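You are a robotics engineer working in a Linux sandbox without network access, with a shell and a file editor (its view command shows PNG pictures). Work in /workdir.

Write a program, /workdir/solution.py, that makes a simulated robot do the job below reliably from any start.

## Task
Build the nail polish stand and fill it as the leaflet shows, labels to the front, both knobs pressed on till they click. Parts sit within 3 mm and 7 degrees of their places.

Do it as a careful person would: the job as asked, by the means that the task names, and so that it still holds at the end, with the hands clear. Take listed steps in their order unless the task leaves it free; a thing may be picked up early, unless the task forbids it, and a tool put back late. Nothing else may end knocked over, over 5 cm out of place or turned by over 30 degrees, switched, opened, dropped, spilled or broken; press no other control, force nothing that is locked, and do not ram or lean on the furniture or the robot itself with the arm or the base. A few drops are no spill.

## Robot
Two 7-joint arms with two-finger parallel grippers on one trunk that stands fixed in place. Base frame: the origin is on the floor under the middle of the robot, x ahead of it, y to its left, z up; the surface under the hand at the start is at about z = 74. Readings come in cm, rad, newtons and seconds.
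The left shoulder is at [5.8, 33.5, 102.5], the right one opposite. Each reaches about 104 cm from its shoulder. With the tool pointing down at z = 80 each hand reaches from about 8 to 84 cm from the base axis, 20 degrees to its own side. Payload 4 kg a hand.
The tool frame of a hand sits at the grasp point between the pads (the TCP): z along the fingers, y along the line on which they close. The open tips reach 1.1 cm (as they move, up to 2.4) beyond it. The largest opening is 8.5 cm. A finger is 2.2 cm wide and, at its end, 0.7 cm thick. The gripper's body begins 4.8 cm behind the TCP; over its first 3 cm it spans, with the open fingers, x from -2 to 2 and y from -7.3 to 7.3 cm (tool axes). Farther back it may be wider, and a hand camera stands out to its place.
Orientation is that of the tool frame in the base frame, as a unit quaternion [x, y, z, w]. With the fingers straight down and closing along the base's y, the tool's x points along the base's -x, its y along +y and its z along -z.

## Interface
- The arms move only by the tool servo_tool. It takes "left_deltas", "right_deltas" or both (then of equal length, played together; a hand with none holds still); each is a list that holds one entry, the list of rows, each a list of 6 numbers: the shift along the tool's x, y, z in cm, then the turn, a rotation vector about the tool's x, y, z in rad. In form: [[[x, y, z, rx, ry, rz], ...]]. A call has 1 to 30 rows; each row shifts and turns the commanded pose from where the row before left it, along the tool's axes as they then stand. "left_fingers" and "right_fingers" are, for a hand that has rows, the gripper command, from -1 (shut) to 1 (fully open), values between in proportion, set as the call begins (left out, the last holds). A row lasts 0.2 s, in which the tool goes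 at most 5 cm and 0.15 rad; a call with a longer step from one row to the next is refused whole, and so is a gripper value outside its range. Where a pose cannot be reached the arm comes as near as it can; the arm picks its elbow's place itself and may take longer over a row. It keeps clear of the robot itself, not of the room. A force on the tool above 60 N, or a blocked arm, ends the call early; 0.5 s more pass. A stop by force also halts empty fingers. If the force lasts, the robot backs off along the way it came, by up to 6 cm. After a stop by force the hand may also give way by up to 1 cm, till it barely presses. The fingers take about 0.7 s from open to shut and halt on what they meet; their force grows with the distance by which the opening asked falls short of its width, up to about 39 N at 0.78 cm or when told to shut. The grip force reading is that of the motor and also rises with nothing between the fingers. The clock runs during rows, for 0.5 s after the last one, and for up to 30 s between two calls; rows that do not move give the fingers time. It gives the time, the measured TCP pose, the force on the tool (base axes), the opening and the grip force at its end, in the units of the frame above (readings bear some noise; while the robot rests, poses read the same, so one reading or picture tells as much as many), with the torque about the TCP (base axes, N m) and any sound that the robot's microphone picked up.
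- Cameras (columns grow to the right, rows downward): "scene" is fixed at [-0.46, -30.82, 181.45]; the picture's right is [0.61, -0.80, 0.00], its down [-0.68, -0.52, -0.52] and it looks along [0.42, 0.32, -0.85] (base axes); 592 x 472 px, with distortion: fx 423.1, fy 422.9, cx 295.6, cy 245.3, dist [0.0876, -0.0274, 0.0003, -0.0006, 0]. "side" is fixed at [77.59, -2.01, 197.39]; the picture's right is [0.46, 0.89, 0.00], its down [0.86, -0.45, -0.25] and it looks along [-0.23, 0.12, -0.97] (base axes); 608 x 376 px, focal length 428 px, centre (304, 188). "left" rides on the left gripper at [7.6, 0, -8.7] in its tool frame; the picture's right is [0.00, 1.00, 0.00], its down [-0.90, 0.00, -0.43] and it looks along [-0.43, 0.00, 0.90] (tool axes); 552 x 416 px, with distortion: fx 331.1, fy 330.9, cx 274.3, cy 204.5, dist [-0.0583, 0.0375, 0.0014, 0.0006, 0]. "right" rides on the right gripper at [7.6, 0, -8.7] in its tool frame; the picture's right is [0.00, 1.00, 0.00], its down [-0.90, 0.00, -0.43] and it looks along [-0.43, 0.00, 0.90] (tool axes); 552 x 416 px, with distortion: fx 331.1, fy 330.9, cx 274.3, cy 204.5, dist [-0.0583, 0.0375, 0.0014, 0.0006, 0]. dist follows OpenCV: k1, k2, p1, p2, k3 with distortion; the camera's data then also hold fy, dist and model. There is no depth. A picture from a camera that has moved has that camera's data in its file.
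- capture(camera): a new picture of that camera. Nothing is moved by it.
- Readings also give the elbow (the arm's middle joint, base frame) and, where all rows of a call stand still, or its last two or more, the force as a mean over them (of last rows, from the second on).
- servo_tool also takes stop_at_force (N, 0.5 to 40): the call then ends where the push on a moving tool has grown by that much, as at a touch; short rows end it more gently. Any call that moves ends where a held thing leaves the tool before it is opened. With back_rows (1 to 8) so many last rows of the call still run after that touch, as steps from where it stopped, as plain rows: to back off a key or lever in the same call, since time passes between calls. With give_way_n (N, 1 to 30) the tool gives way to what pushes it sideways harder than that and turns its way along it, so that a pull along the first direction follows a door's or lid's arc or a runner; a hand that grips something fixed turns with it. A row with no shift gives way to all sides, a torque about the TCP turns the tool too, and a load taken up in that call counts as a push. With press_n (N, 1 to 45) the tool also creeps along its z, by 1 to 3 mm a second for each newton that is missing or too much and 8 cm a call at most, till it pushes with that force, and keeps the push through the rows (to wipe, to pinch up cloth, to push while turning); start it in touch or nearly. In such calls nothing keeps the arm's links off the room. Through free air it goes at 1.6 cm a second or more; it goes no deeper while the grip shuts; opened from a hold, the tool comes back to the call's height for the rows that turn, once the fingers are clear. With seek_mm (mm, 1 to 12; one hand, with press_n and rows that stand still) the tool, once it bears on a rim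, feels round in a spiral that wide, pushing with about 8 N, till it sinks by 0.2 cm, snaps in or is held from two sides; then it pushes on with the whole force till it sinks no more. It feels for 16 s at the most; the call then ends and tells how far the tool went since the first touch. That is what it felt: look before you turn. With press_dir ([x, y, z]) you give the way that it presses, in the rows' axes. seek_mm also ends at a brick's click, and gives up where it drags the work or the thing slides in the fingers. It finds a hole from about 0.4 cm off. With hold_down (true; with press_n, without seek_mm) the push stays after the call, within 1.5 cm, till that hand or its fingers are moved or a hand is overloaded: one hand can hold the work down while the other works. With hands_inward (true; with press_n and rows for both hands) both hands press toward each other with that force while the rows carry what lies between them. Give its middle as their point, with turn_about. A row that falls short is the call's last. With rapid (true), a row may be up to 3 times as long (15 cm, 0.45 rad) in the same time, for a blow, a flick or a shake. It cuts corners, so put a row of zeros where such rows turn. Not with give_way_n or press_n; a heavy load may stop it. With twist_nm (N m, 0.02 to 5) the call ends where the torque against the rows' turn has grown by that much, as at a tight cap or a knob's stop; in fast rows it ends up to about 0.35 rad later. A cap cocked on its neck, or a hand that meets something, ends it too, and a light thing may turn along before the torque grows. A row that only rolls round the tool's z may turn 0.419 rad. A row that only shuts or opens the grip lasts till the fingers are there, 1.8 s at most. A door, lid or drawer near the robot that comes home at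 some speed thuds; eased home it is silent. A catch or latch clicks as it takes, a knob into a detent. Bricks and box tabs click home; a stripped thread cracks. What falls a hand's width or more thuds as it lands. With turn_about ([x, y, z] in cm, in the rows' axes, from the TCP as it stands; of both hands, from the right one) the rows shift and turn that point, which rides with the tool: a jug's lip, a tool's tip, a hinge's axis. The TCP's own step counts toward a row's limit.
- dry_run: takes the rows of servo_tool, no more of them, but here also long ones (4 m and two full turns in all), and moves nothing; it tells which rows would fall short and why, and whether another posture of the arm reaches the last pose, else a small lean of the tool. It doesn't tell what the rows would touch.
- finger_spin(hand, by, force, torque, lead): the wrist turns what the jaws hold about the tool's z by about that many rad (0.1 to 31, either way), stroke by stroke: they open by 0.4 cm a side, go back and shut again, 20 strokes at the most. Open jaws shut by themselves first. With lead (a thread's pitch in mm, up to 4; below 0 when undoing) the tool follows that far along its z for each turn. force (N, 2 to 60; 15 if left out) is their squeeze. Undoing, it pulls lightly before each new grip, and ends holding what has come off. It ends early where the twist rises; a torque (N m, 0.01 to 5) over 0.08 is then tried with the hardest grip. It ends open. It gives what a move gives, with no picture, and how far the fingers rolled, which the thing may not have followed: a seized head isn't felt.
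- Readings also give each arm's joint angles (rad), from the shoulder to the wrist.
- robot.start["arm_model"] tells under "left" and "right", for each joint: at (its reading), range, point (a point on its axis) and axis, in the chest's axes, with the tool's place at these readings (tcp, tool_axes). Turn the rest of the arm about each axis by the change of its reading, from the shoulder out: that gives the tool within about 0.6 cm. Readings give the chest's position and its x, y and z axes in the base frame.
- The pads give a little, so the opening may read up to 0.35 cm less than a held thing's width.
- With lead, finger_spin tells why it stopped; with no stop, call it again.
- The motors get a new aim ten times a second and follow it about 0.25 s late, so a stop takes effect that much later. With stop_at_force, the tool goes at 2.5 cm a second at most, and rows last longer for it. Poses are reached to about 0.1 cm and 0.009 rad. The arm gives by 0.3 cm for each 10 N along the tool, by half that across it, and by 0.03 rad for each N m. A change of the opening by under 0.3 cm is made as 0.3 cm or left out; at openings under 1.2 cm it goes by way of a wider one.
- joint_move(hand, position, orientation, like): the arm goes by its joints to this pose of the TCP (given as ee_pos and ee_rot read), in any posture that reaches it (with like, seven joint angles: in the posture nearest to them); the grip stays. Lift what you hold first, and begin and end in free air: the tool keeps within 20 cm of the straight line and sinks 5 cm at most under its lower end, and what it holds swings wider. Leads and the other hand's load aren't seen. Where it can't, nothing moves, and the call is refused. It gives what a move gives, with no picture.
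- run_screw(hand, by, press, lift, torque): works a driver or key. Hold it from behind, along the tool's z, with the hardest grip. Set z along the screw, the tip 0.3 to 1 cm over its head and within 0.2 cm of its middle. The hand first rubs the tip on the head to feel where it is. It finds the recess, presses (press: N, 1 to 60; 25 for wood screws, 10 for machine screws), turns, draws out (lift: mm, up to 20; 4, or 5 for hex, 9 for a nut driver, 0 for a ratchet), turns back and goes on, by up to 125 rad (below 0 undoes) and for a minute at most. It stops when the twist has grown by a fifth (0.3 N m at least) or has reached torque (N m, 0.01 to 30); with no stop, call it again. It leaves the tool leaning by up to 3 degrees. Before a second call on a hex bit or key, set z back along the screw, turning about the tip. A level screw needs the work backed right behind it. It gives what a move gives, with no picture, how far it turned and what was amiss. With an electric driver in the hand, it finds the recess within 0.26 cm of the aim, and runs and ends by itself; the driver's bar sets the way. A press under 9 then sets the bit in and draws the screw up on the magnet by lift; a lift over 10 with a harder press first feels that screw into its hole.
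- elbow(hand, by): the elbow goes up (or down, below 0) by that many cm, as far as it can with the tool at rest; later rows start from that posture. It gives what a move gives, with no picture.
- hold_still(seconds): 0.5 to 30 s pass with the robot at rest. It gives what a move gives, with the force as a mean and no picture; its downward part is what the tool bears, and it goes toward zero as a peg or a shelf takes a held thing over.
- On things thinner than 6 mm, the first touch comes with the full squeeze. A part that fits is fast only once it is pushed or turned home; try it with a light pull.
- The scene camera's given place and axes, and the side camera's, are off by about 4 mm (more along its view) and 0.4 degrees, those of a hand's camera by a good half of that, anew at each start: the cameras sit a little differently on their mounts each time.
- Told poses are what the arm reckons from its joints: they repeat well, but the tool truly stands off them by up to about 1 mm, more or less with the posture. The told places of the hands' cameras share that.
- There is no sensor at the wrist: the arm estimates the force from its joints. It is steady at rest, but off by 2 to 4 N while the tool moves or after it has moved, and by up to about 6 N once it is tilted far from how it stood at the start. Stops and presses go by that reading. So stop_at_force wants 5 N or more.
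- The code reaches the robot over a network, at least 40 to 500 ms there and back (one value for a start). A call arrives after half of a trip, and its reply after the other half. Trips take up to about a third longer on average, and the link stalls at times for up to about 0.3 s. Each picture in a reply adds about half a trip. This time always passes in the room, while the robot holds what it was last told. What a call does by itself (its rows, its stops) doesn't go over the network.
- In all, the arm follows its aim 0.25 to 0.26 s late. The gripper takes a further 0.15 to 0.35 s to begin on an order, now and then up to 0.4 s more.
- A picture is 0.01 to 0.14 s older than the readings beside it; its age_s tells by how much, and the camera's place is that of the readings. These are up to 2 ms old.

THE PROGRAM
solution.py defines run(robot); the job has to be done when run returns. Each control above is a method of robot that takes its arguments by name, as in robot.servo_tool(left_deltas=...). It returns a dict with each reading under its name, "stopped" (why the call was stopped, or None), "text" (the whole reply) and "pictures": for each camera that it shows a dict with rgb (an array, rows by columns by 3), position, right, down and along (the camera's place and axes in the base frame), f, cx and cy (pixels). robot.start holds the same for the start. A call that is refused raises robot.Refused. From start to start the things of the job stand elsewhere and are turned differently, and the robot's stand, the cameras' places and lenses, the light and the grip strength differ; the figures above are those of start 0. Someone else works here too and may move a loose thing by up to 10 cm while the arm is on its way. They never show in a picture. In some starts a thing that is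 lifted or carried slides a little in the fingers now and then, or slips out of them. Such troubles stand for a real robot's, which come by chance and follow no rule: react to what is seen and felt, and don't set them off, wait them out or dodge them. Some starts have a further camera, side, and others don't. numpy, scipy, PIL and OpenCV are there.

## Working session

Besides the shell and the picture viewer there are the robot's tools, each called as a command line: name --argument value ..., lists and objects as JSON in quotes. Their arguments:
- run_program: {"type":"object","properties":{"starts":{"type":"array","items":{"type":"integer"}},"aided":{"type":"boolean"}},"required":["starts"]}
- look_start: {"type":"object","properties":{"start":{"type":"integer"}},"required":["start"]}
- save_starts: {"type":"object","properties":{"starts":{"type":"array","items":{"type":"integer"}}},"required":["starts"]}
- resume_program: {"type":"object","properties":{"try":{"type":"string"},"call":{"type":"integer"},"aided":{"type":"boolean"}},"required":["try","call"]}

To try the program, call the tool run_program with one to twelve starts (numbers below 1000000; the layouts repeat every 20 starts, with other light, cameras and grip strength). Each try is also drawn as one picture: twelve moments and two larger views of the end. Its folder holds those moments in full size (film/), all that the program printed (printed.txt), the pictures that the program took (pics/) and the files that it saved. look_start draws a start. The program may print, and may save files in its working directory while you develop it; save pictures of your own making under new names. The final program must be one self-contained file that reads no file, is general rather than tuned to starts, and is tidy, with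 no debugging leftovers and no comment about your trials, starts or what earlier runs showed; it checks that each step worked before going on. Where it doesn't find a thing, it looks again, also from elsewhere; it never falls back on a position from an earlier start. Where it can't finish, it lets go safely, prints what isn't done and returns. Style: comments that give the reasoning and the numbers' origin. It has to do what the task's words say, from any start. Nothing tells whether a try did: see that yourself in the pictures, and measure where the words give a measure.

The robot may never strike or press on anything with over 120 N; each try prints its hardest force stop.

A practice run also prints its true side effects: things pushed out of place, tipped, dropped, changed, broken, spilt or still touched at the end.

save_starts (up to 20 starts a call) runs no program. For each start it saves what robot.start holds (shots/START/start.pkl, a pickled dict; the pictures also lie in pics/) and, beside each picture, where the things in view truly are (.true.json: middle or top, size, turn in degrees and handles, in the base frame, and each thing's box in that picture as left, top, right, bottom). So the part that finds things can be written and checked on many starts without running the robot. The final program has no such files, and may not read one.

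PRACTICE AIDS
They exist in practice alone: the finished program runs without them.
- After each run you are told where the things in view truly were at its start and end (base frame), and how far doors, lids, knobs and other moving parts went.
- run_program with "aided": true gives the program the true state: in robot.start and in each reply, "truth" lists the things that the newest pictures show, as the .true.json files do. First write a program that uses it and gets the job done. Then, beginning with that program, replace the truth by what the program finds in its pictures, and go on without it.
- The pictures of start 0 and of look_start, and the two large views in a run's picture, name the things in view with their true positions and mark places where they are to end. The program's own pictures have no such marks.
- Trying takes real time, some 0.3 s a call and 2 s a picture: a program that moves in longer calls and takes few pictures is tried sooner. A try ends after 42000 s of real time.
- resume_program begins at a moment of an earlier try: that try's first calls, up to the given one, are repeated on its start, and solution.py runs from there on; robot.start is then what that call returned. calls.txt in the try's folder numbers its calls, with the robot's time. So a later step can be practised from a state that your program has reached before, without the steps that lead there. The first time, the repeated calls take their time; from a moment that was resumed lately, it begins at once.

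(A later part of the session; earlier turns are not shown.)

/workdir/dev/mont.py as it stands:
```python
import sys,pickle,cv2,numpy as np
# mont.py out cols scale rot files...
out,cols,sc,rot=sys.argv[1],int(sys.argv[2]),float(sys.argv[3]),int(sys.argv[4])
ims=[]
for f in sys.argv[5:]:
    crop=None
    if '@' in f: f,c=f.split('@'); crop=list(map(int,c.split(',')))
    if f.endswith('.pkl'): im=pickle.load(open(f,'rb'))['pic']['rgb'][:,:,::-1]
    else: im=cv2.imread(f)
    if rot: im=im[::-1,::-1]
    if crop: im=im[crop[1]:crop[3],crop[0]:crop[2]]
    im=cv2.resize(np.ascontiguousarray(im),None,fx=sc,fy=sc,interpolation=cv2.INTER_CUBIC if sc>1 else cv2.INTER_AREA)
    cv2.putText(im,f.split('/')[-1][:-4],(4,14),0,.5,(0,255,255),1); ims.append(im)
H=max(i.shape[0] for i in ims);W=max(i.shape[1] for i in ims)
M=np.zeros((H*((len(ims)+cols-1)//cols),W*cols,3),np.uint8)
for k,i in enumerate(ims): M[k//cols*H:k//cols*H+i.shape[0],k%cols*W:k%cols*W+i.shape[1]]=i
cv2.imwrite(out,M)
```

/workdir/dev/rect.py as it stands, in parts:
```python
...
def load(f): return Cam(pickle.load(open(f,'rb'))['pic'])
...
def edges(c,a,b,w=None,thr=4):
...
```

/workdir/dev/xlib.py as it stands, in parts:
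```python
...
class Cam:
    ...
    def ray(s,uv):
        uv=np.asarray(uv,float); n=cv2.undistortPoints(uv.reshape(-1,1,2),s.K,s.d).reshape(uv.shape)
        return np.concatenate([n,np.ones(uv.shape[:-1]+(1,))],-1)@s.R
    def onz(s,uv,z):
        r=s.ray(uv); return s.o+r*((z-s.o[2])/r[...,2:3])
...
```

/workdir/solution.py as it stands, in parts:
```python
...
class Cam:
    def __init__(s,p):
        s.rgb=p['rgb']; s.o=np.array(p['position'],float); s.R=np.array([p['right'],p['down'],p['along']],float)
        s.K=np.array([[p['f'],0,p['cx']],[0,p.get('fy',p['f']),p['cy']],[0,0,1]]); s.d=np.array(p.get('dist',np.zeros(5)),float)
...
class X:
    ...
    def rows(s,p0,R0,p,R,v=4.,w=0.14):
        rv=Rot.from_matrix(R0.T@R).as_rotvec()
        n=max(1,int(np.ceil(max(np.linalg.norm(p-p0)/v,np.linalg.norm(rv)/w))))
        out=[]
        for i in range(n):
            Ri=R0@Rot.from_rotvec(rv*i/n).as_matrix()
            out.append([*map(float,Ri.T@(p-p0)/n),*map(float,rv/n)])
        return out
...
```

```bash
cd /workdir; head -16 runs/006_start5/printed.txt
```

```text
mode 0
[ 0.00  0.00  0.00] 0.0 [-0.05 -0.04  0.05] [ 0.00  0.00  0.00]
[ 0.02  0.00  0.00] 0.1 [ 0.01 -0.02 -0.01] [ 0.00  0.00  0.00]
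[ 0.04  0.00  0.00] 0.2 [ 0.01 -0.02  0.01] [ 0.00  0.00  0.00]
[ 0.06  0.00  0.00] 0.3 [ 0.03 -0.01  0.03] [ 0.00  0.00  0.00]
[ 0.08  0.00  0.00] 0.4 [ 0.04 -0.04  0.03] [ 0.00  0.00  0.46]
[ 0.10  0.00  0.00] 0.5 [ 0.10 -0.03  0.03] [ 0.00  0.00  0.46]
[ 0.12  0.00  0.00] 0.6 [ 0.10 -0.02  0.02] [ 0.00  0.00  0.46]
[ 0.14  0.00  0.00] 0.7 [ 0.10  0.01  0.07] [ 0.00  0.00  0.46]
[ 0.16  0.00  0.00] 0.8 [ 0.19 -0.07 -0.01] [ 0.00  0.00  0.46]
[ 0.18  0.00  0.00] 0.9 [ 0.18 -0.07 -0.01] [ 0.00  0.00  1.03]
[ 0.20  0.00  0.00] 1.0 [ 0.18 -0.06 -0.01] [ 0.00  0.00  1.03]
[ 0.22  0.00  0.00] 1.1 [ 0.17 -0.06 -0.01] [ 0.00  0.00  1.03]
[ 0.24  0.00  0.00] 1.2 [ 0.27  0.00  0.01] [ 0.00  0.00  1.03]
[ 0.26  0.00  0.00] 1.3 [ 0.25 -0.02  0.06] [ 0.00  0.00  1.03]
mode 1
```

```bash
cd /workdir; df -h . | tail -1; free -g | head -2
cat > tmp/m4.py <<'E'
import sys,glob; sys.path.insert(0,'/workdir/dev')
from rect import *
np.set_printoptions(precision=3,suppress=True,linewidth=200,sign=' ',floatmode='fixed')
def sh(n,p,L,h):
    R=Rot.from_quat(L[h+'_ee_rot']).as_matrix(); c=Cam(p)
    im=c.rgb.reshape(-1,3).astype(float); s=(im.max(1)-im.min(1))/(im.max(1)+1); m=(s<.35)&(im.max(1)>55)
    print(n,h,R.T@(c.o-L[h+'_ee_pos']),R.T@c.R[2],np.median(im[m],0),im.mean(0).round())
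for f in sorted(glob.glob('runs/003_start4/*.pkl')):
    d=pickle.load(open(f,'rb')); h='right' if 'tier' in f or 'bot' in f else 'left'; sh(f[16:],d['pic'],d['last'],h)
for s in range(0,20,2):
    d=pickle.load(open(f'shots/{s}/start.pkl','rb'))
    for h in('left','right'): sh(s,d['pictures'][h],d,h)
E
python3 tmp/m4.py; python3 dev/mont.py tmp/a.png 6 0.5 1 $(for s in 1 3 6 7 9 10 12 13 15 16 17 19; do echo shots/$s/pics/000_left.png shots/$s/pics/000_right.png; done)
```

```text
/dev/vda        252G  1.5G   80G   2% /
               total        used        free      shared  buff/cache   available
Mem:               3           0           3           0           0           3
base_top.pkl left [ 7.512 -0.008 -8.688] [-0.430 -0.000  0.903] [ 114.000  112.000  108.000] [ 128.000  107.000  103.000]
base_top2.pkl left [ 7.524  0.032 -8.695] [-0.430 -0.000  0.903] [ 125.000  124.000  119.000] [ 149.000  116.000  119.000]
bot_a.pkl right [ 7.606 -0.134 -8.650] [-0.430 -0.000  0.903] [ 97.000  96.000  91.000] [ 96.000  88.000  79.000]
bot_b.pkl right [ 7.606 -0.124 -8.650] [-0.430 -0.000  0.903] [ 92.000  91.000  87.000] [ 98.000  86.000  79.000]
bot_c.pkl right [ 7.593 -0.122 -8.646] [-0.432  0.000  0.902] [ 86.000  85.000  81.000] [ 87.000  75.000  67.000]
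bot_d.pkl right [ 7.584 -0.111 -8.636] [-0.431  0.000  0.902] [ 84.000  83.000  79.000] [ 85.000  73.000  65.000]
bot_e.pkl right [ 7.574 -0.136 -8.625] [-0.432  0.002  0.902] [ 92.000  91.000  86.000] [ 93.000  81.000  72.000]
bot_top.pkl right [ 7.573 -0.138 -8.669] [-0.430  0.002  0.903] [ 102.000  102.000   97.000] [ 104.000   92.000   85.000]
head_side.pkl left [ 7.483  0.019 -8.726] [-0.429  0.001  0.903] [ 106.000  104.000  100.000] [ 108.000   99.000   91.000]
head_top.pkl left [ 7.488  0.014 -8.682] [-0.430  0.000  0.903] [ 125.000  125.000  121.000] [ 118.000  108.000  101.000]
knob_a.pkl left [ 7.510  0.041 -8.698] [-0.430 -0.001  0.903] [ 122.000  122.000  119.000] [ 109.000  106.000  101.000]
knob_b.pkl left [ 7.469 -0.004 -8.702] [-0.431  0.002  0.902] [ 114.000  112.000  107.000] [ 110.000  102.000   93.000]
rail_a.pkl left [ 7.485  0.014 -8.729] [-0.430 -0.001  0.903] [ 114.000  112.000  108.000] [ 115.000  106.000  100.000]
side_a.pkl left [ 7.499 -0.001 -8.689] [-0.430  0.002  0.903] [ 127.000  124.000  118.000] [ 122.000  109.000  100.000]
side_b.pkl left [ 7.480 -0.007 -8.681] [-0.430  0.002  0.903] [ 114.000  111.000  105.000] [ 103.000   94.000   83.000]
side_c.pkl left [ 7.505  0.020 -8.683] [-0.431 -0.000  0.903] [ 129.000  124.000  115.000] [ 122.000  111.000   95.000]
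side_front.pkl left [ 7.472  0.006 -8.675] [-0.430 -0.000  0.903] [ 109.000  107.000  102.000] [ 121.000  106.000   99.000]
side_top.pkl left [ 7.490  0.039 -8.699] [-0.430  0.000  0.903] [ 105.000  104.000  100.000] [ 112.000  100.000   96.000]
tier3.pkl right [ 7.564 -0.142 -8.654] [-0.430  0.001  0.903] [ 99.000  99.000  94.000] [ 106.000   93.000   81.000]
tier4.pkl right [ 7.598 -0.151 -8.625] [-0.430  0.001  0.903] [ 96.000  95.000  90.000] [ 106.000   97.000   87.000]
tier4e.pkl right [ 7.567 -0.143 -8.656] [-0.430  0.001  0.903] [ 92.000  92.000  87.000] [ 99.000  89.000  79.000]
0 left [ 7.483  0.000 -8.705] [-0.431  0.001  0.902] [ 120.000  122.000  116.000] [ 124.000  113.000  107.000]
0 right [ 7.570 -0.120 -8.650] [-0.431  0.001  0.902] [ 105.000  106.000  101.000] [ 113.000  104.000   93.000]
2 left [ 7.490  0.010 -8.710] [-0.430 -0.002  0.903] [ 100.000   96.000   92.000] [ 111.000   93.000   91.000]
2 right [ 7.570 -0.160 -8.660] [-0.430 -0.002  0.903] [ 115.000  105.000   98.000] [ 125.000  102.000   93.000]
4 left [ 7.497  0.010 -8.705] [-0.430 -0.000  0.903] [ 110.000  108.000  104.000] [ 124.000  106.000  102.000]
4 right [ 7.580 -0.130 -8.650] [-0.430  0.000  0.903] [ 95.000  94.000  89.000] [ 108.000   95.000   87.000]
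6 left [ 7.490 -0.020 -8.680] [-0.431  0.001  0.902] [ 100.000  101.000   99.000] [ 114.000   98.000   98.000]
6 right [ 7.553 -0.095 -8.655] [-0.431  0.000  0.903] [ 105.000  111.000  116.000] [ 108.000  102.000  102.000]
8 left [ 7.500  0.025 -8.690] [-0.429 -0.001  0.903] [ 114.000  112.000  108.000] [ 128.000  110.000  108.000]
8 right [ 7.560 -0.140 -8.660] [-0.429 -0.001  0.903] [ 105.000  102.000   98.000] [ 118.000  101.000   94.000]
10 left [ 7.480 -0.022 -8.680] [-0.430 -0.001  0.903] [ 97.000  95.000  91.000] [ 111.000   96.000   90.000]
10 right [ 7.543 -0.120 -8.635] [-0.430 -0.000  0.903] [ 95.000  92.000  86.000] [ 105.000   91.000   82.000]
12 left [ 7.463  0.010 -8.705] [-0.430 -0.002  0.903] [ 123.000  126.000  123.000] [ 132.000  119.000  117.000]
12 right [ 7.570 -0.140 -8.650] [-0.431 -0.002  0.902] [ 120.000  116.000  109.000] [ 120.000  107.000   95.000]
14 left [ 7.490 -0.010 -8.670] [-0.431  0.000  0.902] [ 106.000  102.000   99.000] [ 115.000   98.000   95.000]
14 right [ 7.563 -0.130 -8.645] [-0.430  0.001  0.903] [ 110.000  108.000  101.000] [ 120.000  106.000   96.000]
16 left [ 7.477  0.025 -8.665] [-0.429 -0.001  0.903] [ 107.000  108.000  106.000] [ 111.000   99.000   97.000]
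16 right [ 7.573 -0.140 -8.645] [-0.429 -0.001  0.903] [ 96.000  94.000  91.000] [ 111.000   96.000   89.000]
18 left [ 7.500  0.010 -8.680] [-0.431 -0.001  0.902] [ 122.000  121.000  121.000] [ 130.000  115.000  114.000]
18 right [ 7.552 -0.115 -8.665] [-0.430 -0.000  0.903] [ 118.000  118.000  115.000] [ 131.000  117.000  109.000]
```

View /workdir/tmp/a.png

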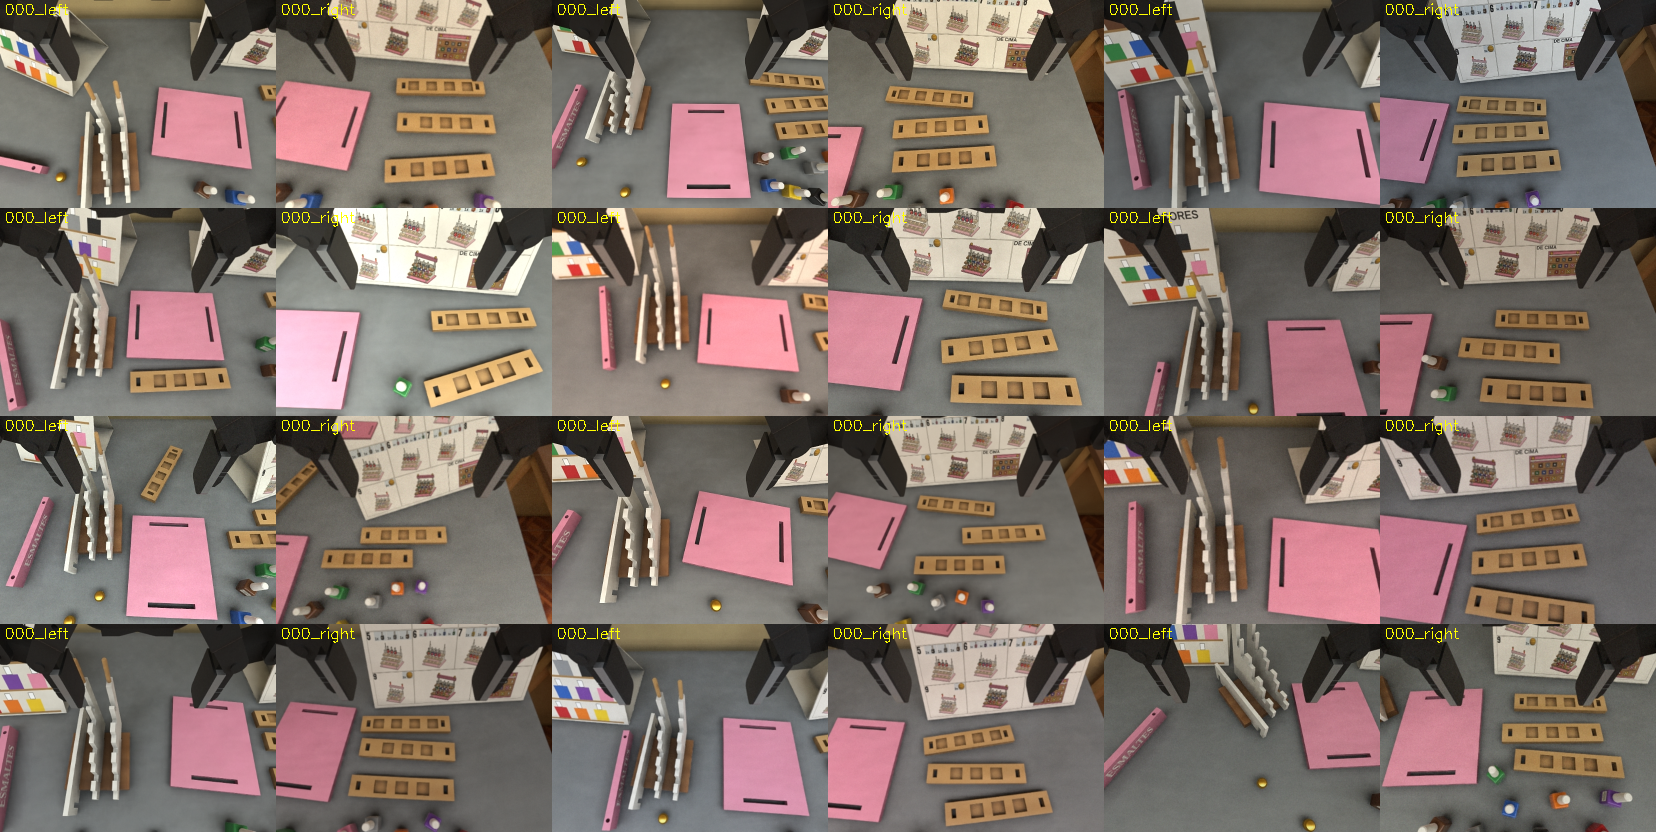

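```bash
cd /workdir; cat > tmp/m5.py <<'E'
import sys,glob; sys.path.insert(0,'/workdir/dev')
from rect import *
np.set_printoptions(precision=1,suppress=True)
c=Cam(pickle.load(open('shots/17/start.pkl','rb'))['pictures']['scene'])
print('17 table front',c.onz([[430,172],[429,445]],74),'back',c.onz([[121,428]],74),'leaflet',c.onz([[299,240]],74))
for z in(125,130,135,140): print(z,c.onz([[259,73],[28,462]],z).ravel(), 'wall',c.onz([[0,283],[180,72]],z).ravel())
c=Cam(pickle.load(open('shots/1/start.pkl','rb'))['pictures']['scene'])
a,b=c.onz([[157,402],[252,308]],74); print(a,b,np.linalg.norm(a-b),c.onz([[80,351]],74))
u=(b-a)/np.linalg.norm(b-a)
for px,q in (([83,297],a),([202,219],b)):
    r=c.ray(px); t=((q-c.o)@u)/(r@u); P=c.o+t*r; print(P,np.linalg.norm(P-q))
E
python3 tmp/m5.py
```

```text
17 table front [[ 19.8 -65.   74. ]
 [ 20.5  62.7  74. ]] back [[92.4 69.7 74. ]] leaflet [[ 62.9 -12.1  74. ]]
125 [ 77.9 -26.8 125.   79.4 113.1 125. ] wall [102.8  79.2 125.  101.8 -23.3 125. ]
130 [ 75.1 -14.4 130.   76.5 116.2 130. ] wall [ 98.3  84.6 130.   97.4 -11.1 130. ]
135 [ 72.2  -2.  135.   73.6 119.3 135. ] wall [ 93.8  90.  135.   93.    1.1 135. ]
140 [ 69.4  10.5 140.   70.7 122.5 140. ] wall [ 89.4  95.3 140.   88.6  13.3 140. ]
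[70.2 51.4 74. ] [59.5 27.6 74. ] 26.06147002768453 [[88.9 43.6 74. ]]
[80.3 46.8 93.5] 22.443147897121204
[69.5 23.1 92.8] 21.793199131013168
```

```bash
cd /workdir; mkdir -p src
cat > src/10_geom.py <<'E'
"""Builds the nail polish stand and fills it as the leaflet shows.

Lengths are in cm, angles in rad, poses are 4 x 4 matrices in the base frame.
"""
import itertools

import cv2
import numpy as np
from scipy.spatial.transform import Rotation

DEG = np.pi / 180
X, Y, Z = np.eye(3)
TABLE = 74.0


# ---------------------------------------------------------------- poses

def shift(*by):
    pose = np.eye(4)
    pose[:3, 3] = np.ravel(by)
    return pose


def turn(vector):
    pose = np.eye(4)
    pose[:3, :3] = cv2.Rodrigues(np.asarray(vector, float))[0]
    return pose


def inv(pose):
    out = np.eye(4)
    out[:3, :3] = pose[:3, :3].T
    out[:3, 3] = -pose[:3, 3] @ pose[:3, :3]
    return out


def apply(pose, points):
    return np.asarray(points, float) @ pose[:3, :3].T + pose[:3, 3]


def step_pose(step):
    """The pose for a shift and a rotation vector, as in a servo row."""
    return shift(step[:3]) @ turn(step[3:])


def step_between(a, b):
    """The shift and rotation vector, in a's axes, that lead from a to b."""
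    d = inv(a) @ b
    return np.r_[d[:3, 3], Rotation.from_matrix(d[:3, :3]).as_rotvec()]


def wrap(angle, period=2 * np.pi):
    return (angle + period / 2) % period - period / 2


def yaw_of(pose):
    return np.arctan2(pose[1, 0], pose[0, 0])


def norm(vectors):
    return np.linalg.norm(vectors, axis=-1)


def unit(vectors):
    return vectors / (norm(vectors)[..., None] + 1e-12)


def grid(*axes):
    return np.stack(np.meshgrid(*axes, indexing="ij"), -1).reshape(-1, len(axes))


def span(half, step):
    """Values from about -half to half, zero among them."""
    n = int(round(half / step))
    return np.arange(-n, n + 1) * step


# ---------------------------------------------------------------- shapes

def box(x, y, z):
    """A box as [low corner, high corner]; a single number is a half width."""
    return np.array([(-a, a) if np.isscalar(a) else sorted(a) for a in (x, y, z)], float).T


def around(middle, width):
    return middle - width / 2, middle + width / 2


def lathe(profile, x=0.0, y=0.0):
    """The corner points of a convex body turned from (radius, height) pairs."""
    a = np.arange(32) * np.pi / 16
    return np.vstack([np.c_[x + r * np.cos(a), y + r * np.sin(a), np.full(32, z)]
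                      for r, z in profile])


def skin(boxes, gap=0.8):
    """Points on the boxes' faces, at most gap apart."""
    points = []
    for low, high in boxes:
        p = grid(*[np.linspace(a, b, int(np.ceil((b - a) / gap)) + 1) for a, b in zip(low, high)])
        points.append(p[((p == low) | (p == high)).any(1)])
    return np.vstack(points)


class Shape:
    """A rigid part: blocks less cuts, with convex round bodies and drilled holes."""

    EDGE_GAP = 0.25

    def __init__(self, name, blocks=(), cuts=(), rounds=(), holes=()):
        self.name, self.rounds = name, rounds
        self.boxes, edges = [], [np.empty((0, 6))]
        if blocks:
            planes = [np.unique(np.array([*blocks, *cuts])[:, :, k].round(4)) for k in range(3)]
            middles = grid(*[(p[1:] + p[:-1]) / 2 for p in planes])
            solid = np.zeros(len(middles), bool)
            for group, filled in (blocks, True), (cuts, False):
                for low, high in group:
                    solid[((middles > low) & (middles < high)).all(1)] = filled
            solid = solid.reshape([len(p) - 1 for p in planes])
            edges += self._edges(solid, planes)
            self.boxes = self._merge(solid, planes)
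        for x, y, z, radius in holes:
            rim = lathe([(radius, z)], x, y)[::2]
            edges.append(np.c_[rim, np.cross(Z, rim - (x, y, z)) * np.pi / 8])
        self.edges = np.vstack(edges)
        self.flat_boxes = np.reshape(self.boxes, (-1, 2, 3))
        self.boxes = np.array(self.boxes + [[r.min(0), r.max(0)] for r in rounds])
        self.skin = skin(self.boxes)
        self.low, self.high = self.skin.min(0), self.skin.max(0)
        self.middle = (self.low + self.high) / 2
        self.radius = norm(self.high - self.middle)

    def _edges(self, solid, planes):
        """Short pieces (middle, run) of the outer edges: where one of four cells is solid."""
        pieces = []
        for k in range(3):
            i, j = [a for a in range(3) if a != k]
            s = np.pad(solid.transpose(i, j, k), 1).astype(int)
            outer = (s[1:, 1:] + s[:-1, 1:] + s[1:, :-1] + s[:-1, :-1] == 1).astype(int)
            change = np.diff(outer, axis=2)
            for (a, b, first), (_, _, last) in zip(np.argwhere(change > 0), np.argwhere(change < 0)):
                # Corners are rounded off by blur, so the last millimetre is left out.
                low, high = planes[k][first] + 0.1, planes[k][last] - 0.1
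                n = max(1, int(round((high - low) / self.EDGE_GAP)))
                piece = np.zeros((n, 6))
                piece[:, i], piece[:, j], piece[:, 3 + k] = planes[i][a], planes[j][b], (high - low) / n
                piece[:, k] = low + (np.arange(n) + 0.5) * (high - low) / n
                pieces.append(piece)
        return pieces

    @staticmethod
    def _merge(solid, planes):
        """A few large boxes that cover the solid cells."""
        boxes, left = [], solid.copy()
        while left.any():
            low = np.argwhere(left)[0]
            high = low + 1
            for k in range(3):
                while high[k] < solid.shape[k]:
                    wider = high + np.eye(3, dtype=int)[k]
                    if not solid[tuple(map(slice, low, wider))].all():
                        break
                    high = wider
            left[tuple(map(slice, low, high))] = False
            boxes.append([[planes[k][end[k]] for k in range(3)] for end in (low, high)])
        return boxes


# The kit, measured in close pictures of the hand cameras. In every part's frame x runs
# across the stand, y toward its back and z up from the part's underside. Boards are 0.9
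# thick, and every slot and hole is 0.06 wider than what goes into it.
BOARD = 0.9
PLAY = 0.06
SIDE_X = 9.5                    # the sides' middle planes
HALF_LENGTH = 11.3              # of tiers, rail and header
PITCH = 4.6                     # of the wells and of the steps
STEP_Y = (-6.2, -1.6, 3.0)      # the steps' middles, front to back
STEP_Z = (3.2, 6.2, 9.2)
PEG_HEIGHT = 1.7                # each step has a peg for its tier
TONGUE = 1.0                    # under a side, for the base's slot
RAIL_Y, NOTCH_FLOOR, NOTCH_LIP = 6.35, 11.1, 13.2
DOWEL_Y, POST_TOP, DOWEL_TOP = 7.85, 17.1, 21.4
WELL, WELL_FLOOR = 2.76, 0.5
ENDS = (-SIDE_X, SIDE_X)


def well_places(count):
    return (np.arange(count) - (count - 1) / 2) * PITCH


def tier_shape(name, wells):
    return Shape(name, [box(HALF_LENGTH, 2.2, (0, 1.4))],
                 [box(around(x, BOARD + PLAY), 0.9 + PLAY / 2, (0, 1.4)) for x in ENDS]
                 + [box(around(x, WELL), WELL / 2, (WELL_FLOOR, 1.4)) for x in well_places(wells)])


def side_shape():
    t = BOARD / 2
    blocks = [box(t, 5.0, (0, TONGUE)), box(t, (5.3, 8.9), (TONGUE, NOTCH_LIP)),
              box(t, (RAIL_Y, 8.9), (TONGUE, POST_TOP))]
    for y, z in zip(STEP_Y, STEP_Z):
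        blocks += [box(t, around(y, PITCH), (TONGUE, z)), box(t, around(y, 1.8), (z, z + PEG_HEIGHT))]
    notch = box(t, around(RAIL_Y, BOARD + PLAY), (NOTCH_FLOOR, POST_TOP))
    dowel = lathe([(0.35, POST_TOP), (0.35, DOWEL_TOP - 0.15), (0.22, DOWEL_TOP)], 0, DOWEL_Y)
    return Shape("side", blocks, [notch], [dowel])


def bottle_shape():
    corner = lathe([(0.2 * np.cos(a), 0.2 * np.sin(a)) for a in span(90, 30) * DEG])[::2]
    body = np.vstack([corner + c for c in grid((-1.1, 1.1), (-1.1, 1.1), (0.2, 3.4))])
    return Shape("bottle", rounds=[body, lathe([(0.78, 3.9), (0.66, 7.45), (0.52, 7.6)])])


def card_shape(name, width, height):
    """A printed card folded to a tent: its face, and the room under it as stacked boxes."""
    face = grid((-width / 2, width / 2), (0, height), (0,)) @ turn(60 * DEG * X)[:3, :3].T
    shape = Shape(name, rounds=[face])
    shape.boxes = np.array([box(width / 2, (a * height / 2, height - a * height / 2),
                                np.array([a, a + 0.05]) * face[:, 2].max())
                            for a in np.arange(0, 1, 0.05)])
    return shape


BASE = Shape("base", [box(11.8, 9.5, (0, 1.2))],
             [box(around(x, BOARD + PLAY), 5.0 + PLAY / 2, (0, 1.2)) for x in ENDS])
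SIDE = side_shape()
TIER3 = tier_shape("three-well tier", 3)
TIER4 = tier_shape("four-well tier", 4)
RAIL = Shape("back rail", [box(HALF_LENGTH, BOARD / 2, (0, 5.0))],
             [box(around(x, BOARD + PLAY), BOARD / 2, (0, 2.5)) for x in ENDS])
HEADER = Shape("header", [box(HALF_LENGTH, 0.8, (0, 3.4))],
               holes=[(x, 0, z, 0.38) for x in ENDS for z in (0, 3.4)])
KNOB = Shape("knob", rounds=[lathe([(0.8, 0), (1.1, 0.5), (1.1, 1.2), (0.8, 1.75), (0.0, 2.0)])])
BOTTLE = bottle_shape()
RACK = Shape("rack", [box(6.5, 6.5, (0, 1.6))])
CARDS = card_shape("leaflet", 42.0, 30.0), card_shape("colour card", 26.0, 22.0)


def tip_reach(opening):
    """How far the tips lie beyond the TCP: they swing on 5.7 cm links, 1.1 when open."""
    return np.sqrt(5.7 ** 2 - (opening / 2 - 0.55) ** 2) - 3.28


def finger_boxes(opening):
    """Tip, pad, knuckle and the slanting links of both fingers, in the tool frame."""
    y, tip = opening / 2, tip_reach(opening)
    elbow = 6.4 + 0.22 * y
    one = [box(1.1, (y, y + 0.7), (tip - 0.7, tip)),
           box(1.1, (y, y + 1.3), (tip - 3.7, tip - 0.7)),
           box(1.9, (y, y + 1.6), (tip - 4.1, tip - 3.5))]
    for i in range(4):
        one.append(box(2.0, (y * (1 - i / 4), y + 3.0 + (elbow - y - 3.0) * (i + 1) / 4),
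                       (tip - 5.1 - i, tip - 4.1 - i)))
    return np.concatenate([one, np.sort(np.array(one) * (1, -1, 1), axis=1)])


# The rest of the hand, as the other hand's camera shows it: body, flange and wrist, the
# hand camera with its stalk, a box opposite to it, and the wrist's own camera housing.
PALM = skin([box(2.0, 7.3, (-10.0, -4.8)), box(3.8, 3.8, (-24.0, -10.0)),
             box((6.3, 10.2), 1.6, (-11.4, -8.0)), box((3.8, 7.5), 0.6, (-12.6, -10.0)),
             box((-5.8, -2.8), 2.0, (-11.9, -7.9)), box((3.8, 8.4), 4.7, (-17.2, -13.5))])


class Thing:
    """A part in the room. Its pose is relative to its parent: the base, a hand or nothing."""

    def __init__(self, shape, pose, colour=None):
        self.shape, self.pose, self.colour = shape, pose, colour
        self.parent = None

    def __str__(self):
        return f"{self.colour} {self.shape.name}" if self.colour else self.shape.name

    def world(self, view=None):
        """The pose in the base frame; of a held thing, as of the view's picture."""
        return self.pose if self.parent is None else self.parent.world(view) @ self.pose

    def middle(self):
        return apply(self.world(), self.shape.middle)


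E
cat > src/20_vision.py <<'E'
# ---------------------------------------------------------------- pictures

# A hand camera's right, down and along as columns, in the tool's axes.
CAMERA_AXES = turn(-np.arcsin(0.4303) * Y) @ turn(90 * DEG * Z)


class Correction:
    """A small unknown pose: how a camera sits on its mount, or a tool off its told pose."""

    def __init__(self):
        self.pose = np.eye(4)


def sample(image, pixels):
    """The image's values at pixels of any shape, interpolated."""
    flat = np.zeros((-(-pixels[..., 0].size // 512) * 512 + 512, 2), np.float32)
    flat[:pixels[..., 0].size] = pixels.reshape(-1, 2)
    values = cv2.remap(image, flat.reshape(-1, 512, 2), None, cv2.INTER_LINEAR,
                       borderMode=cv2.BORDER_REPLICATE)
    values = values.reshape(len(flat), -1)[:pixels[..., 0].size]
    return values.reshape(pixels.shape[:-1] + image.shape[2:])


def rays_hit(points, eye, boxes, grow):
    """Which of the lines from the points to the eye pass through a box."""
    slope = 1 / (eye - points + 1e-9)
    near, far = 0.0, 1.0
    for k in range(3):
        a = (boxes[:, 0, k, None] - grow - points[:, k]) * slope[:, k]
        b = (boxes[:, 1, k, None] + grow - points[:, k]) * slope[:, k]
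        near, far = np.maximum(near, np.minimum(a, b)), np.minimum(far, np.maximum(a, b))
    return (near < far).any(0)


class View:
    """One picture, with its camera and the hands' poses at that moment."""

    def __init__(self, picture, name, mount, tools, openings):
        self.name, self.mount, self.sway = name, mount, Correction()
        self.tools, self.openings = dict(tools), openings
        self.rgb = cv2.GaussianBlur(np.asarray(picture["rgb"], np.float32), (0, 0), 0.6)
        self.size = np.array(self.rgb.shape[1::-1])
        self.focal = np.array([picture["f"], picture.get("fy", picture["f"])])
        self.centre = np.array([picture["cx"], picture["cy"]])
        self.dist = np.array(picture.get("dist", np.zeros(5)), float)
        axes = np.array([picture[k] for k in ("right", "down", "along")], float).T
        self.told = shift(picture["position"]) @ turn(Rotation.from_matrix(axes).as_rotvec())
        if name in tools:
            # The camera's axes are told with one digit more than the tool's.
            self.tools[name] = self.told @ CAMERA_AXES.T
            self.tools[name][:3, 3] = tools[name][:3, 3]

    def camera(self):
        return self.told @ self.sway.pose @ self.mount.pose

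    def project(self, points):
        q = apply(inv(self.camera()), points)
        depth = np.maximum(q[..., 2], 0.01)
        x, y = np.clip(q[..., 0] / depth, -1.6, 1.6), np.clip(q[..., 1] / depth, -1.6, 1.6)
        k1, k2, p1, p2, k3 = self.dist
        r = x * x + y * y
        radial = 1 + r * (k1 + r * (k2 + r * k3))
        return np.stack([x * radial + 2 * p1 * x * y + p2 * (r + 2 * x * x),
                         y * radial + 2 * p2 * x * y + p1 * (r + 2 * y * y)], -1) * self.focal + self.centre

    def on_level(self, pixels, z):
        """Where the pixels' rays meet the level z."""
        plain = (np.reshape(pixels, (-1, 1, 2)) - self.centre) / self.focal
        plain = cv2.undistortPoints(plain, np.eye(3), self.dist)[:, 0]
        camera = self.camera()
        rays = np.c_[plain, np.ones(len(plain))] @ camera[:3, :3].T
        return camera[:3, 3] + rays * (z - camera[2, 3]) / np.minimum(rays[:, 2:], -1e-3)

    def inside(self, pixels, border=4):
        return ((pixels >= border) & (pixels < self.size - 1 - border)).all(-1)

    def hidden(self, points, things=()):
        """Which points lie behind the fingers or behind one of the things."""
        eye = self.camera()[:3, 3]
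        screens = [(t.world(self), t.shape.boxes, 0.08) for t in things]
        if self.name in self.tools:
            screens.append((self.tools[self.name], finger_boxes(self.openings[self.name]), 0.2))
        out = np.zeros(len(points), bool)
        for pose, boxes, grow in screens:
            local, local_eye = apply(inv(pose), points), apply(inv(pose), eye)
            whole = np.array([[boxes[:, 0].min(0), boxes[:, 1].max(0)]])
            near = ~out & rays_hit(local, local_eye, whole, grow)
            if near.any():
                out[near] = rays_hit(local[near], local_eye, boxes, grow)
        return out

    def outline(self, thing, scene=()):
        """The thing's visible edges as short pieces (middle, run) in its own frame."""
        shape, pose = thing.shape, thing.world(self)
        eye = apply(inv(pose), self.camera()[:3, 3])
        pieces = shape.edges
        # Round bodies go from far to near, each covering the outlines behind it.
        for body in sorted(shape.rounds, key=lambda b: -norm(b.mean(0) - eye)):
            pixels = self.project(apply(pose, body)).astype(np.float32)
            hull = cv2.convexHull(pixels, returnPoints=False)[:, 0]
            if len(hull) < 3:
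                continue
            sides = unit(np.roll(pixels[hull], -1, 0) - pixels[hull])
            offset = self.project(apply(pose, pieces[:, :3]))[:, None] - pixels[hull]
            outside = (offset[..., 0] * sides[:, 1] - offset[..., 1] * sides[:, 0]).max(1) > 2
            loop = body[np.r_[hull, hull[0]]]
            along = np.r_[0, np.cumsum(norm(np.diff(loop, axis=0)))]
            marks = np.linspace(0, along[-1], int(along[-1] / 0.2) + 2)
            loop = np.stack([np.interp(marks, along, loop[:, k]) for k in range(3)], 1)
            pieces = np.vstack([pieces[outside], np.c_[(loop[1:] + loop[:-1]) / 2, np.diff(loop, axis=0)]])
        pieces = pieces[self.inside(self.project(apply(pose, pieces[:, :3])))]
        if len(shape.flat_boxes):
            start = pieces[:, :3] + 0.03 * unit(eye - pieces[:, :3])
            pieces = pieces[~rays_hit(start, eye, shape.flat_boxes, 1e-5)]
        return pieces[~self.hidden(apply(pose, pieces[:, :3]), [t for t in scene if t is not thing])]


# ---------------------------------------------------------------- fitting shapes to edges

FAINTEST_EDGE = 2.5     # grey levels a pixel; the cameras' grain stays below this


class Match:
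    """For each visible piece of a thing's outline, the picture's edges next to it."""

    def __init__(self, view, thing, scene, reach):
        self.view, self.thing = view, thing
        pieces = view.outline(thing, scene)
        pose = thing.world(view)
        self.points = pieces[:, :3]
        self.pixels = view.project(apply(pose, self.points))
        run = view.project(apply(pose, self.points + 0.1 * pieces[:, 3:])) - self.pixels
        along = unit(run)
        self.normal = along[:, ::-1] * (1, -1)
        # Pieces count by their length in the picture, up to the 5 px over which errors go together.
        self.weight = np.minimum(10 * norm(run) / 5, 1.0)
        # An edge with a parallel one within the blur, or in the shade on the table, reads off.
        apart = self.pixels[None].astype(np.float32) - self.pixels[:, None].astype(np.float32)
        i, j = np.nonzero((np.abs(apart) < 5).all(-1))
        off_line = norm(np.cross(self.points[j] - self.points[i], unit(pieces[i, 3:]))) > 0.25
        twin = (off_line & (np.abs((apart[i, j] * self.normal[i]).sum(1)) < 3.0)
                & (np.abs((along[i] * along[j]).sum(1)) > 0.9))
        self.weight[np.unique(i[twin])] *= 0.3
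        depth = norm(apply(pose, self.points) - view.camera()[:3, 3])
        self.weight[np.unique(i[twin & (depth[i] > depth[j] + 0.2)])] = 0
        self.weight[apply(pose, self.points)[:, 2] < TABLE + 0.3] *= 0.1

        offsets = span(reach + 1.5, 0.5)
        line = self.pixels[:, None] + offsets[:, None] * self.normal[:, None]
        colours = sum(sample(view.rgb, line + k * along[:, None]) for k in (-1.2, 0, 1.2)) / 3
        slope = norm(colours[:, 2:] - colours[:, :-2]) / np.sqrt(3)
        before, here, after = slope[:, :-2], slope[:, 1:-1], slope[:, 2:]
        peak = (here >= before) & (here > after) & (here > FAINTEST_EDGE)
        bend = np.minimum(before - 2 * here + after, -1e-6)
        self.edges = offsets[2:-2] + 0.25 * (before - after) / bend * peak
        self.strength = here * peak

    def misses(self, tolerance):
        """Each piece's distance from its likeliest edge (px), and the trust in that edge."""
        pixels = self.view.project(apply(self.thing.world(self.view), self.points))
        miss = self.edges - ((pixels - self.pixels) * self.normal).sum(1)[:, None]
        near = 1 / (1 + (miss / tolerance) ** 2)
        best = np.arange(len(miss)), np.argmax(np.sqrt(self.strength) * near, axis=1)
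        strength = self.strength[best]
        return miss[best], near[best] ** 2 * strength / (strength + 6)

    def found(self):
        """How much of the outline lies on edges."""
        miss, trust = self.misses(1.0)
        return self.weight[(np.abs(miss) < 1.0) & (trust > 0)].sum()


def fit(views, things, freedom, scene=(), reaches=(6, 3, 2)):
    """Moves the poses named in freedom till the things' outlines lie on the pictures' edges.

    freedom gives, for things and Corrections, the spread of their present pose as three
    shifts and three turns. Returns, for each thing, the share of its outline that was found.
    """
    column = {node: 6 * i for i, node in enumerate(freedom)}
    first = [node.pose for node in freedom]
    prior = 1 / np.maximum(np.concatenate([[]] + list(freedom.values())), 1e-5) ** 2
    for reach in reaches:
        matches = [Match(v, t, scene, reach) for v in views for t in things]
        matches = [m for m in matches if len(m.points)]
        for tolerance in np.array([0.7, 0.5, 0.35, 0.3]) * reach if freedom else ():
            system = np.diag(prior)
            pull = -prior * np.concatenate([step_between(a, n.pose) for a, n in zip(first, freedom)])
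            for m in matches:
                view, thing = m.view, m.thing
                miss, trust = m.misses(tolerance)
                points = apply(thing.world(view), m.points)
                moved = view.project(points + 0.01 * np.r_[np.zeros((1, 3)), np.eye(3)][:, None])
                gain = ((moved[1:] - moved[0]) * m.normal).sum(-1).T / 0.01
                chain = [(thing, thing.world(view), 1), (view.mount, view.camera(), -1),
                         (view.sway, view.camera(), -1)]
                if thing.parent in column:
                    chain.append((thing.parent, thing.parent.world(view), 1))
                slopes = np.zeros((len(points), len(prior)))
                for node, pose, sign in chain:
                    if node in column:
                        lever = np.cross(points - pose[:3, 3], gain)
                        slopes[:, column[node]:column[node] + 6] = sign * np.c_[gain @ pose[:3, :3],
                                                                                lever @ pose[:3, :3]]
                weight = m.weight * trust / max(0.3, tolerance / 2) ** 2
                system += slopes.T @ (slopes * weight[:, None])
                pull += slopes.T @ (miss * weight)
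            step = np.linalg.solve(system, pull)
            for node, at in column.items():
                node.pose = node.pose @ step_pose(step[at:at + 6])
    return [sum(m.found() for m in matches if m.thing is t)
            / (sum(m.weight.sum() for m in matches if m.thing is t) + 1) for t in things]


E
cat > src/30_arm.py <<'E'
# ---------------------------------------------------------------- arms

STILL = [0.0] * 6


def tool_pose(point, heading, lean=0.0):
    """Fingers down, the camera looking toward heading; with lean, the tips point that way too."""
    return shift(point) @ turn(heading * Z) @ turn((np.pi - lean) * Y)


class Arm:
    def __init__(self, body, name):
        self.body, self.name = body, name
        self.sign = 1 if name == "left" else -1
        self.shoulder = np.array([5.8, 33.5 * self.sign, 102.5])
        self.aim = self.world()

    def read(self, what):
        return self.body.readings[f"{self.name}_{what}"]

    def world(self, view=None):
        if view is not None:
            return view.tools[self.name]
        return shift(self.read("ee_pos")) @ turn(Rotation.from_quat(self.read("ee_rot")).as_rotvec())


E
cat > dev/e5.py <<'E'
import pickle
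class Body:
    def __init__(s,robot):
        s.robot=robot; s.readings=robot.start; s.arms={n:Arm(s,n) for n in('left','right')}; s.log=[]
    def go(s,h,*goals):
        a=s.arms[h]; rows=[]
        for g in goals:
            st=step_between(a.aim,g); n=max(1,int(np.ceil(max(norm(st[:3])/4.5,norm(st[3:])/.14))))
            P=[shift((g-a.aim)[:3,3]*i/n)@a.aim@turn(st[3:]*i/n) for i in range(n+1)]
            rows+=[step_between(p,q).tolist() for p,q in zip(P,P[1:])]; a.aim=g
        rows+=[STILL]*2
        for i in range(0,len(rows),30):
            s.readings=s.robot.servo_tool(**{h+'_deltas':[rows[i:i+30]]})
            if s.readings['stopped']: print(s.readings['stopped'])
        e=step_between(a.aim,a.world())
        print(h,a.aim[:3,3].round(1),e.round(3),a.read('joint angles'),a.read('elbow'))
        if norm(e[:3])>.4 or norm(e[3:])>.02: print('OFF',s.readings['text'][-300:]); a.aim=a.world()
    def cap(s,c,tag):
        r=s.robot.capture(camera=c)
        s.log.append(dict(tag=tag,picture=r['pictures'][c],name=c,tools={n:a.world() for n,a in s.arms.items()},openings={n:a.read('grip_width') for n,a in s.arms.items()},q=s.readings.get(c+'_joint angles'),truth=r.get('truth')))
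def run(robot):
    b=Body(robot)
    B=np.array([t for t in robot.start['truth'] if t['name']=='stand base'][0]['centre'])
    def look(h,t,dist,hd,lean):
        T=tool_pose((0,0,0),hd,lean); return shift(t-apply(T,np.array([7.55,0,-8.7])+dist*np.array([-np.sin(14*DEG),0,np.cos(14*DEG)])))@T
    for h,sg in(('left',1),('right',-1)):
        a=b.arms[h]; b.go(h,shift(0,0,108-a.aim[2,3])@a.aim,tool_pose((42,40*sg,108),10*DEG*sg,-15*DEG))
    b.cap('scene','scene')
    for h,sg in(('left',1),('right',-1)):
        for y in(40,20,0):
            b.go(h,tool_pose((42,y*sg,108),(10 if y==40 else 0)*DEG*sg,-15*DEG)); b.cap(h,'survey')
        for hd,lean,dist in((0,0,33),(90,0,34),(180,0,33),(135,-15,35)):
            b.go(h,look(h,B,dist,hd*DEG*sg,lean*DEG)); b.cap(h,'cal')
        b.go(h,look(h,B,35,0,0),look(h,B,20,0,-10*DEG)); b.cap(h,'cal')
        b.go(h,look(h,B,25,0,15*DEG)); b.cap(h,'cal')
        b.go(h,look(h,B,40,0,0),tool_pose((42,40*sg,108),10*DEG*sg,-15*DEG))
    pickle.dump(b.log,open('log.pkl','wb'))
E
cat src/10_geom.py src/20_vision.py src/30_arm.py dev/e5.py > solution.py; python3 -c "
import solution as s
for k in (s.BASE,s.SIDE,s.TIER3,s.TIER4,s.RAIL,s.HEADER,s.KNOB,s.BOTTLE): print(k.name,len(k.boxes),len(k.edges),len(k.skin))
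print(len(s.PALM),s.CAMERA_AXES.round(3))"
```

```text
base 5 1028 2432
side 11 667 1110
three-well tier 15 648 1540
four-well tier 16 688 1504
back rail 4 522 918
header 1 500 428
knob 1 0 56
bottle 2 0 164
2118 [[ 0.    -0.903 -0.43   0.   ]
 [ 1.     0.     0.     0.   ]
 [ 0.    -0.43   0.903  0.   ]
 [ 0.     0.     0.     1.   ]]
```

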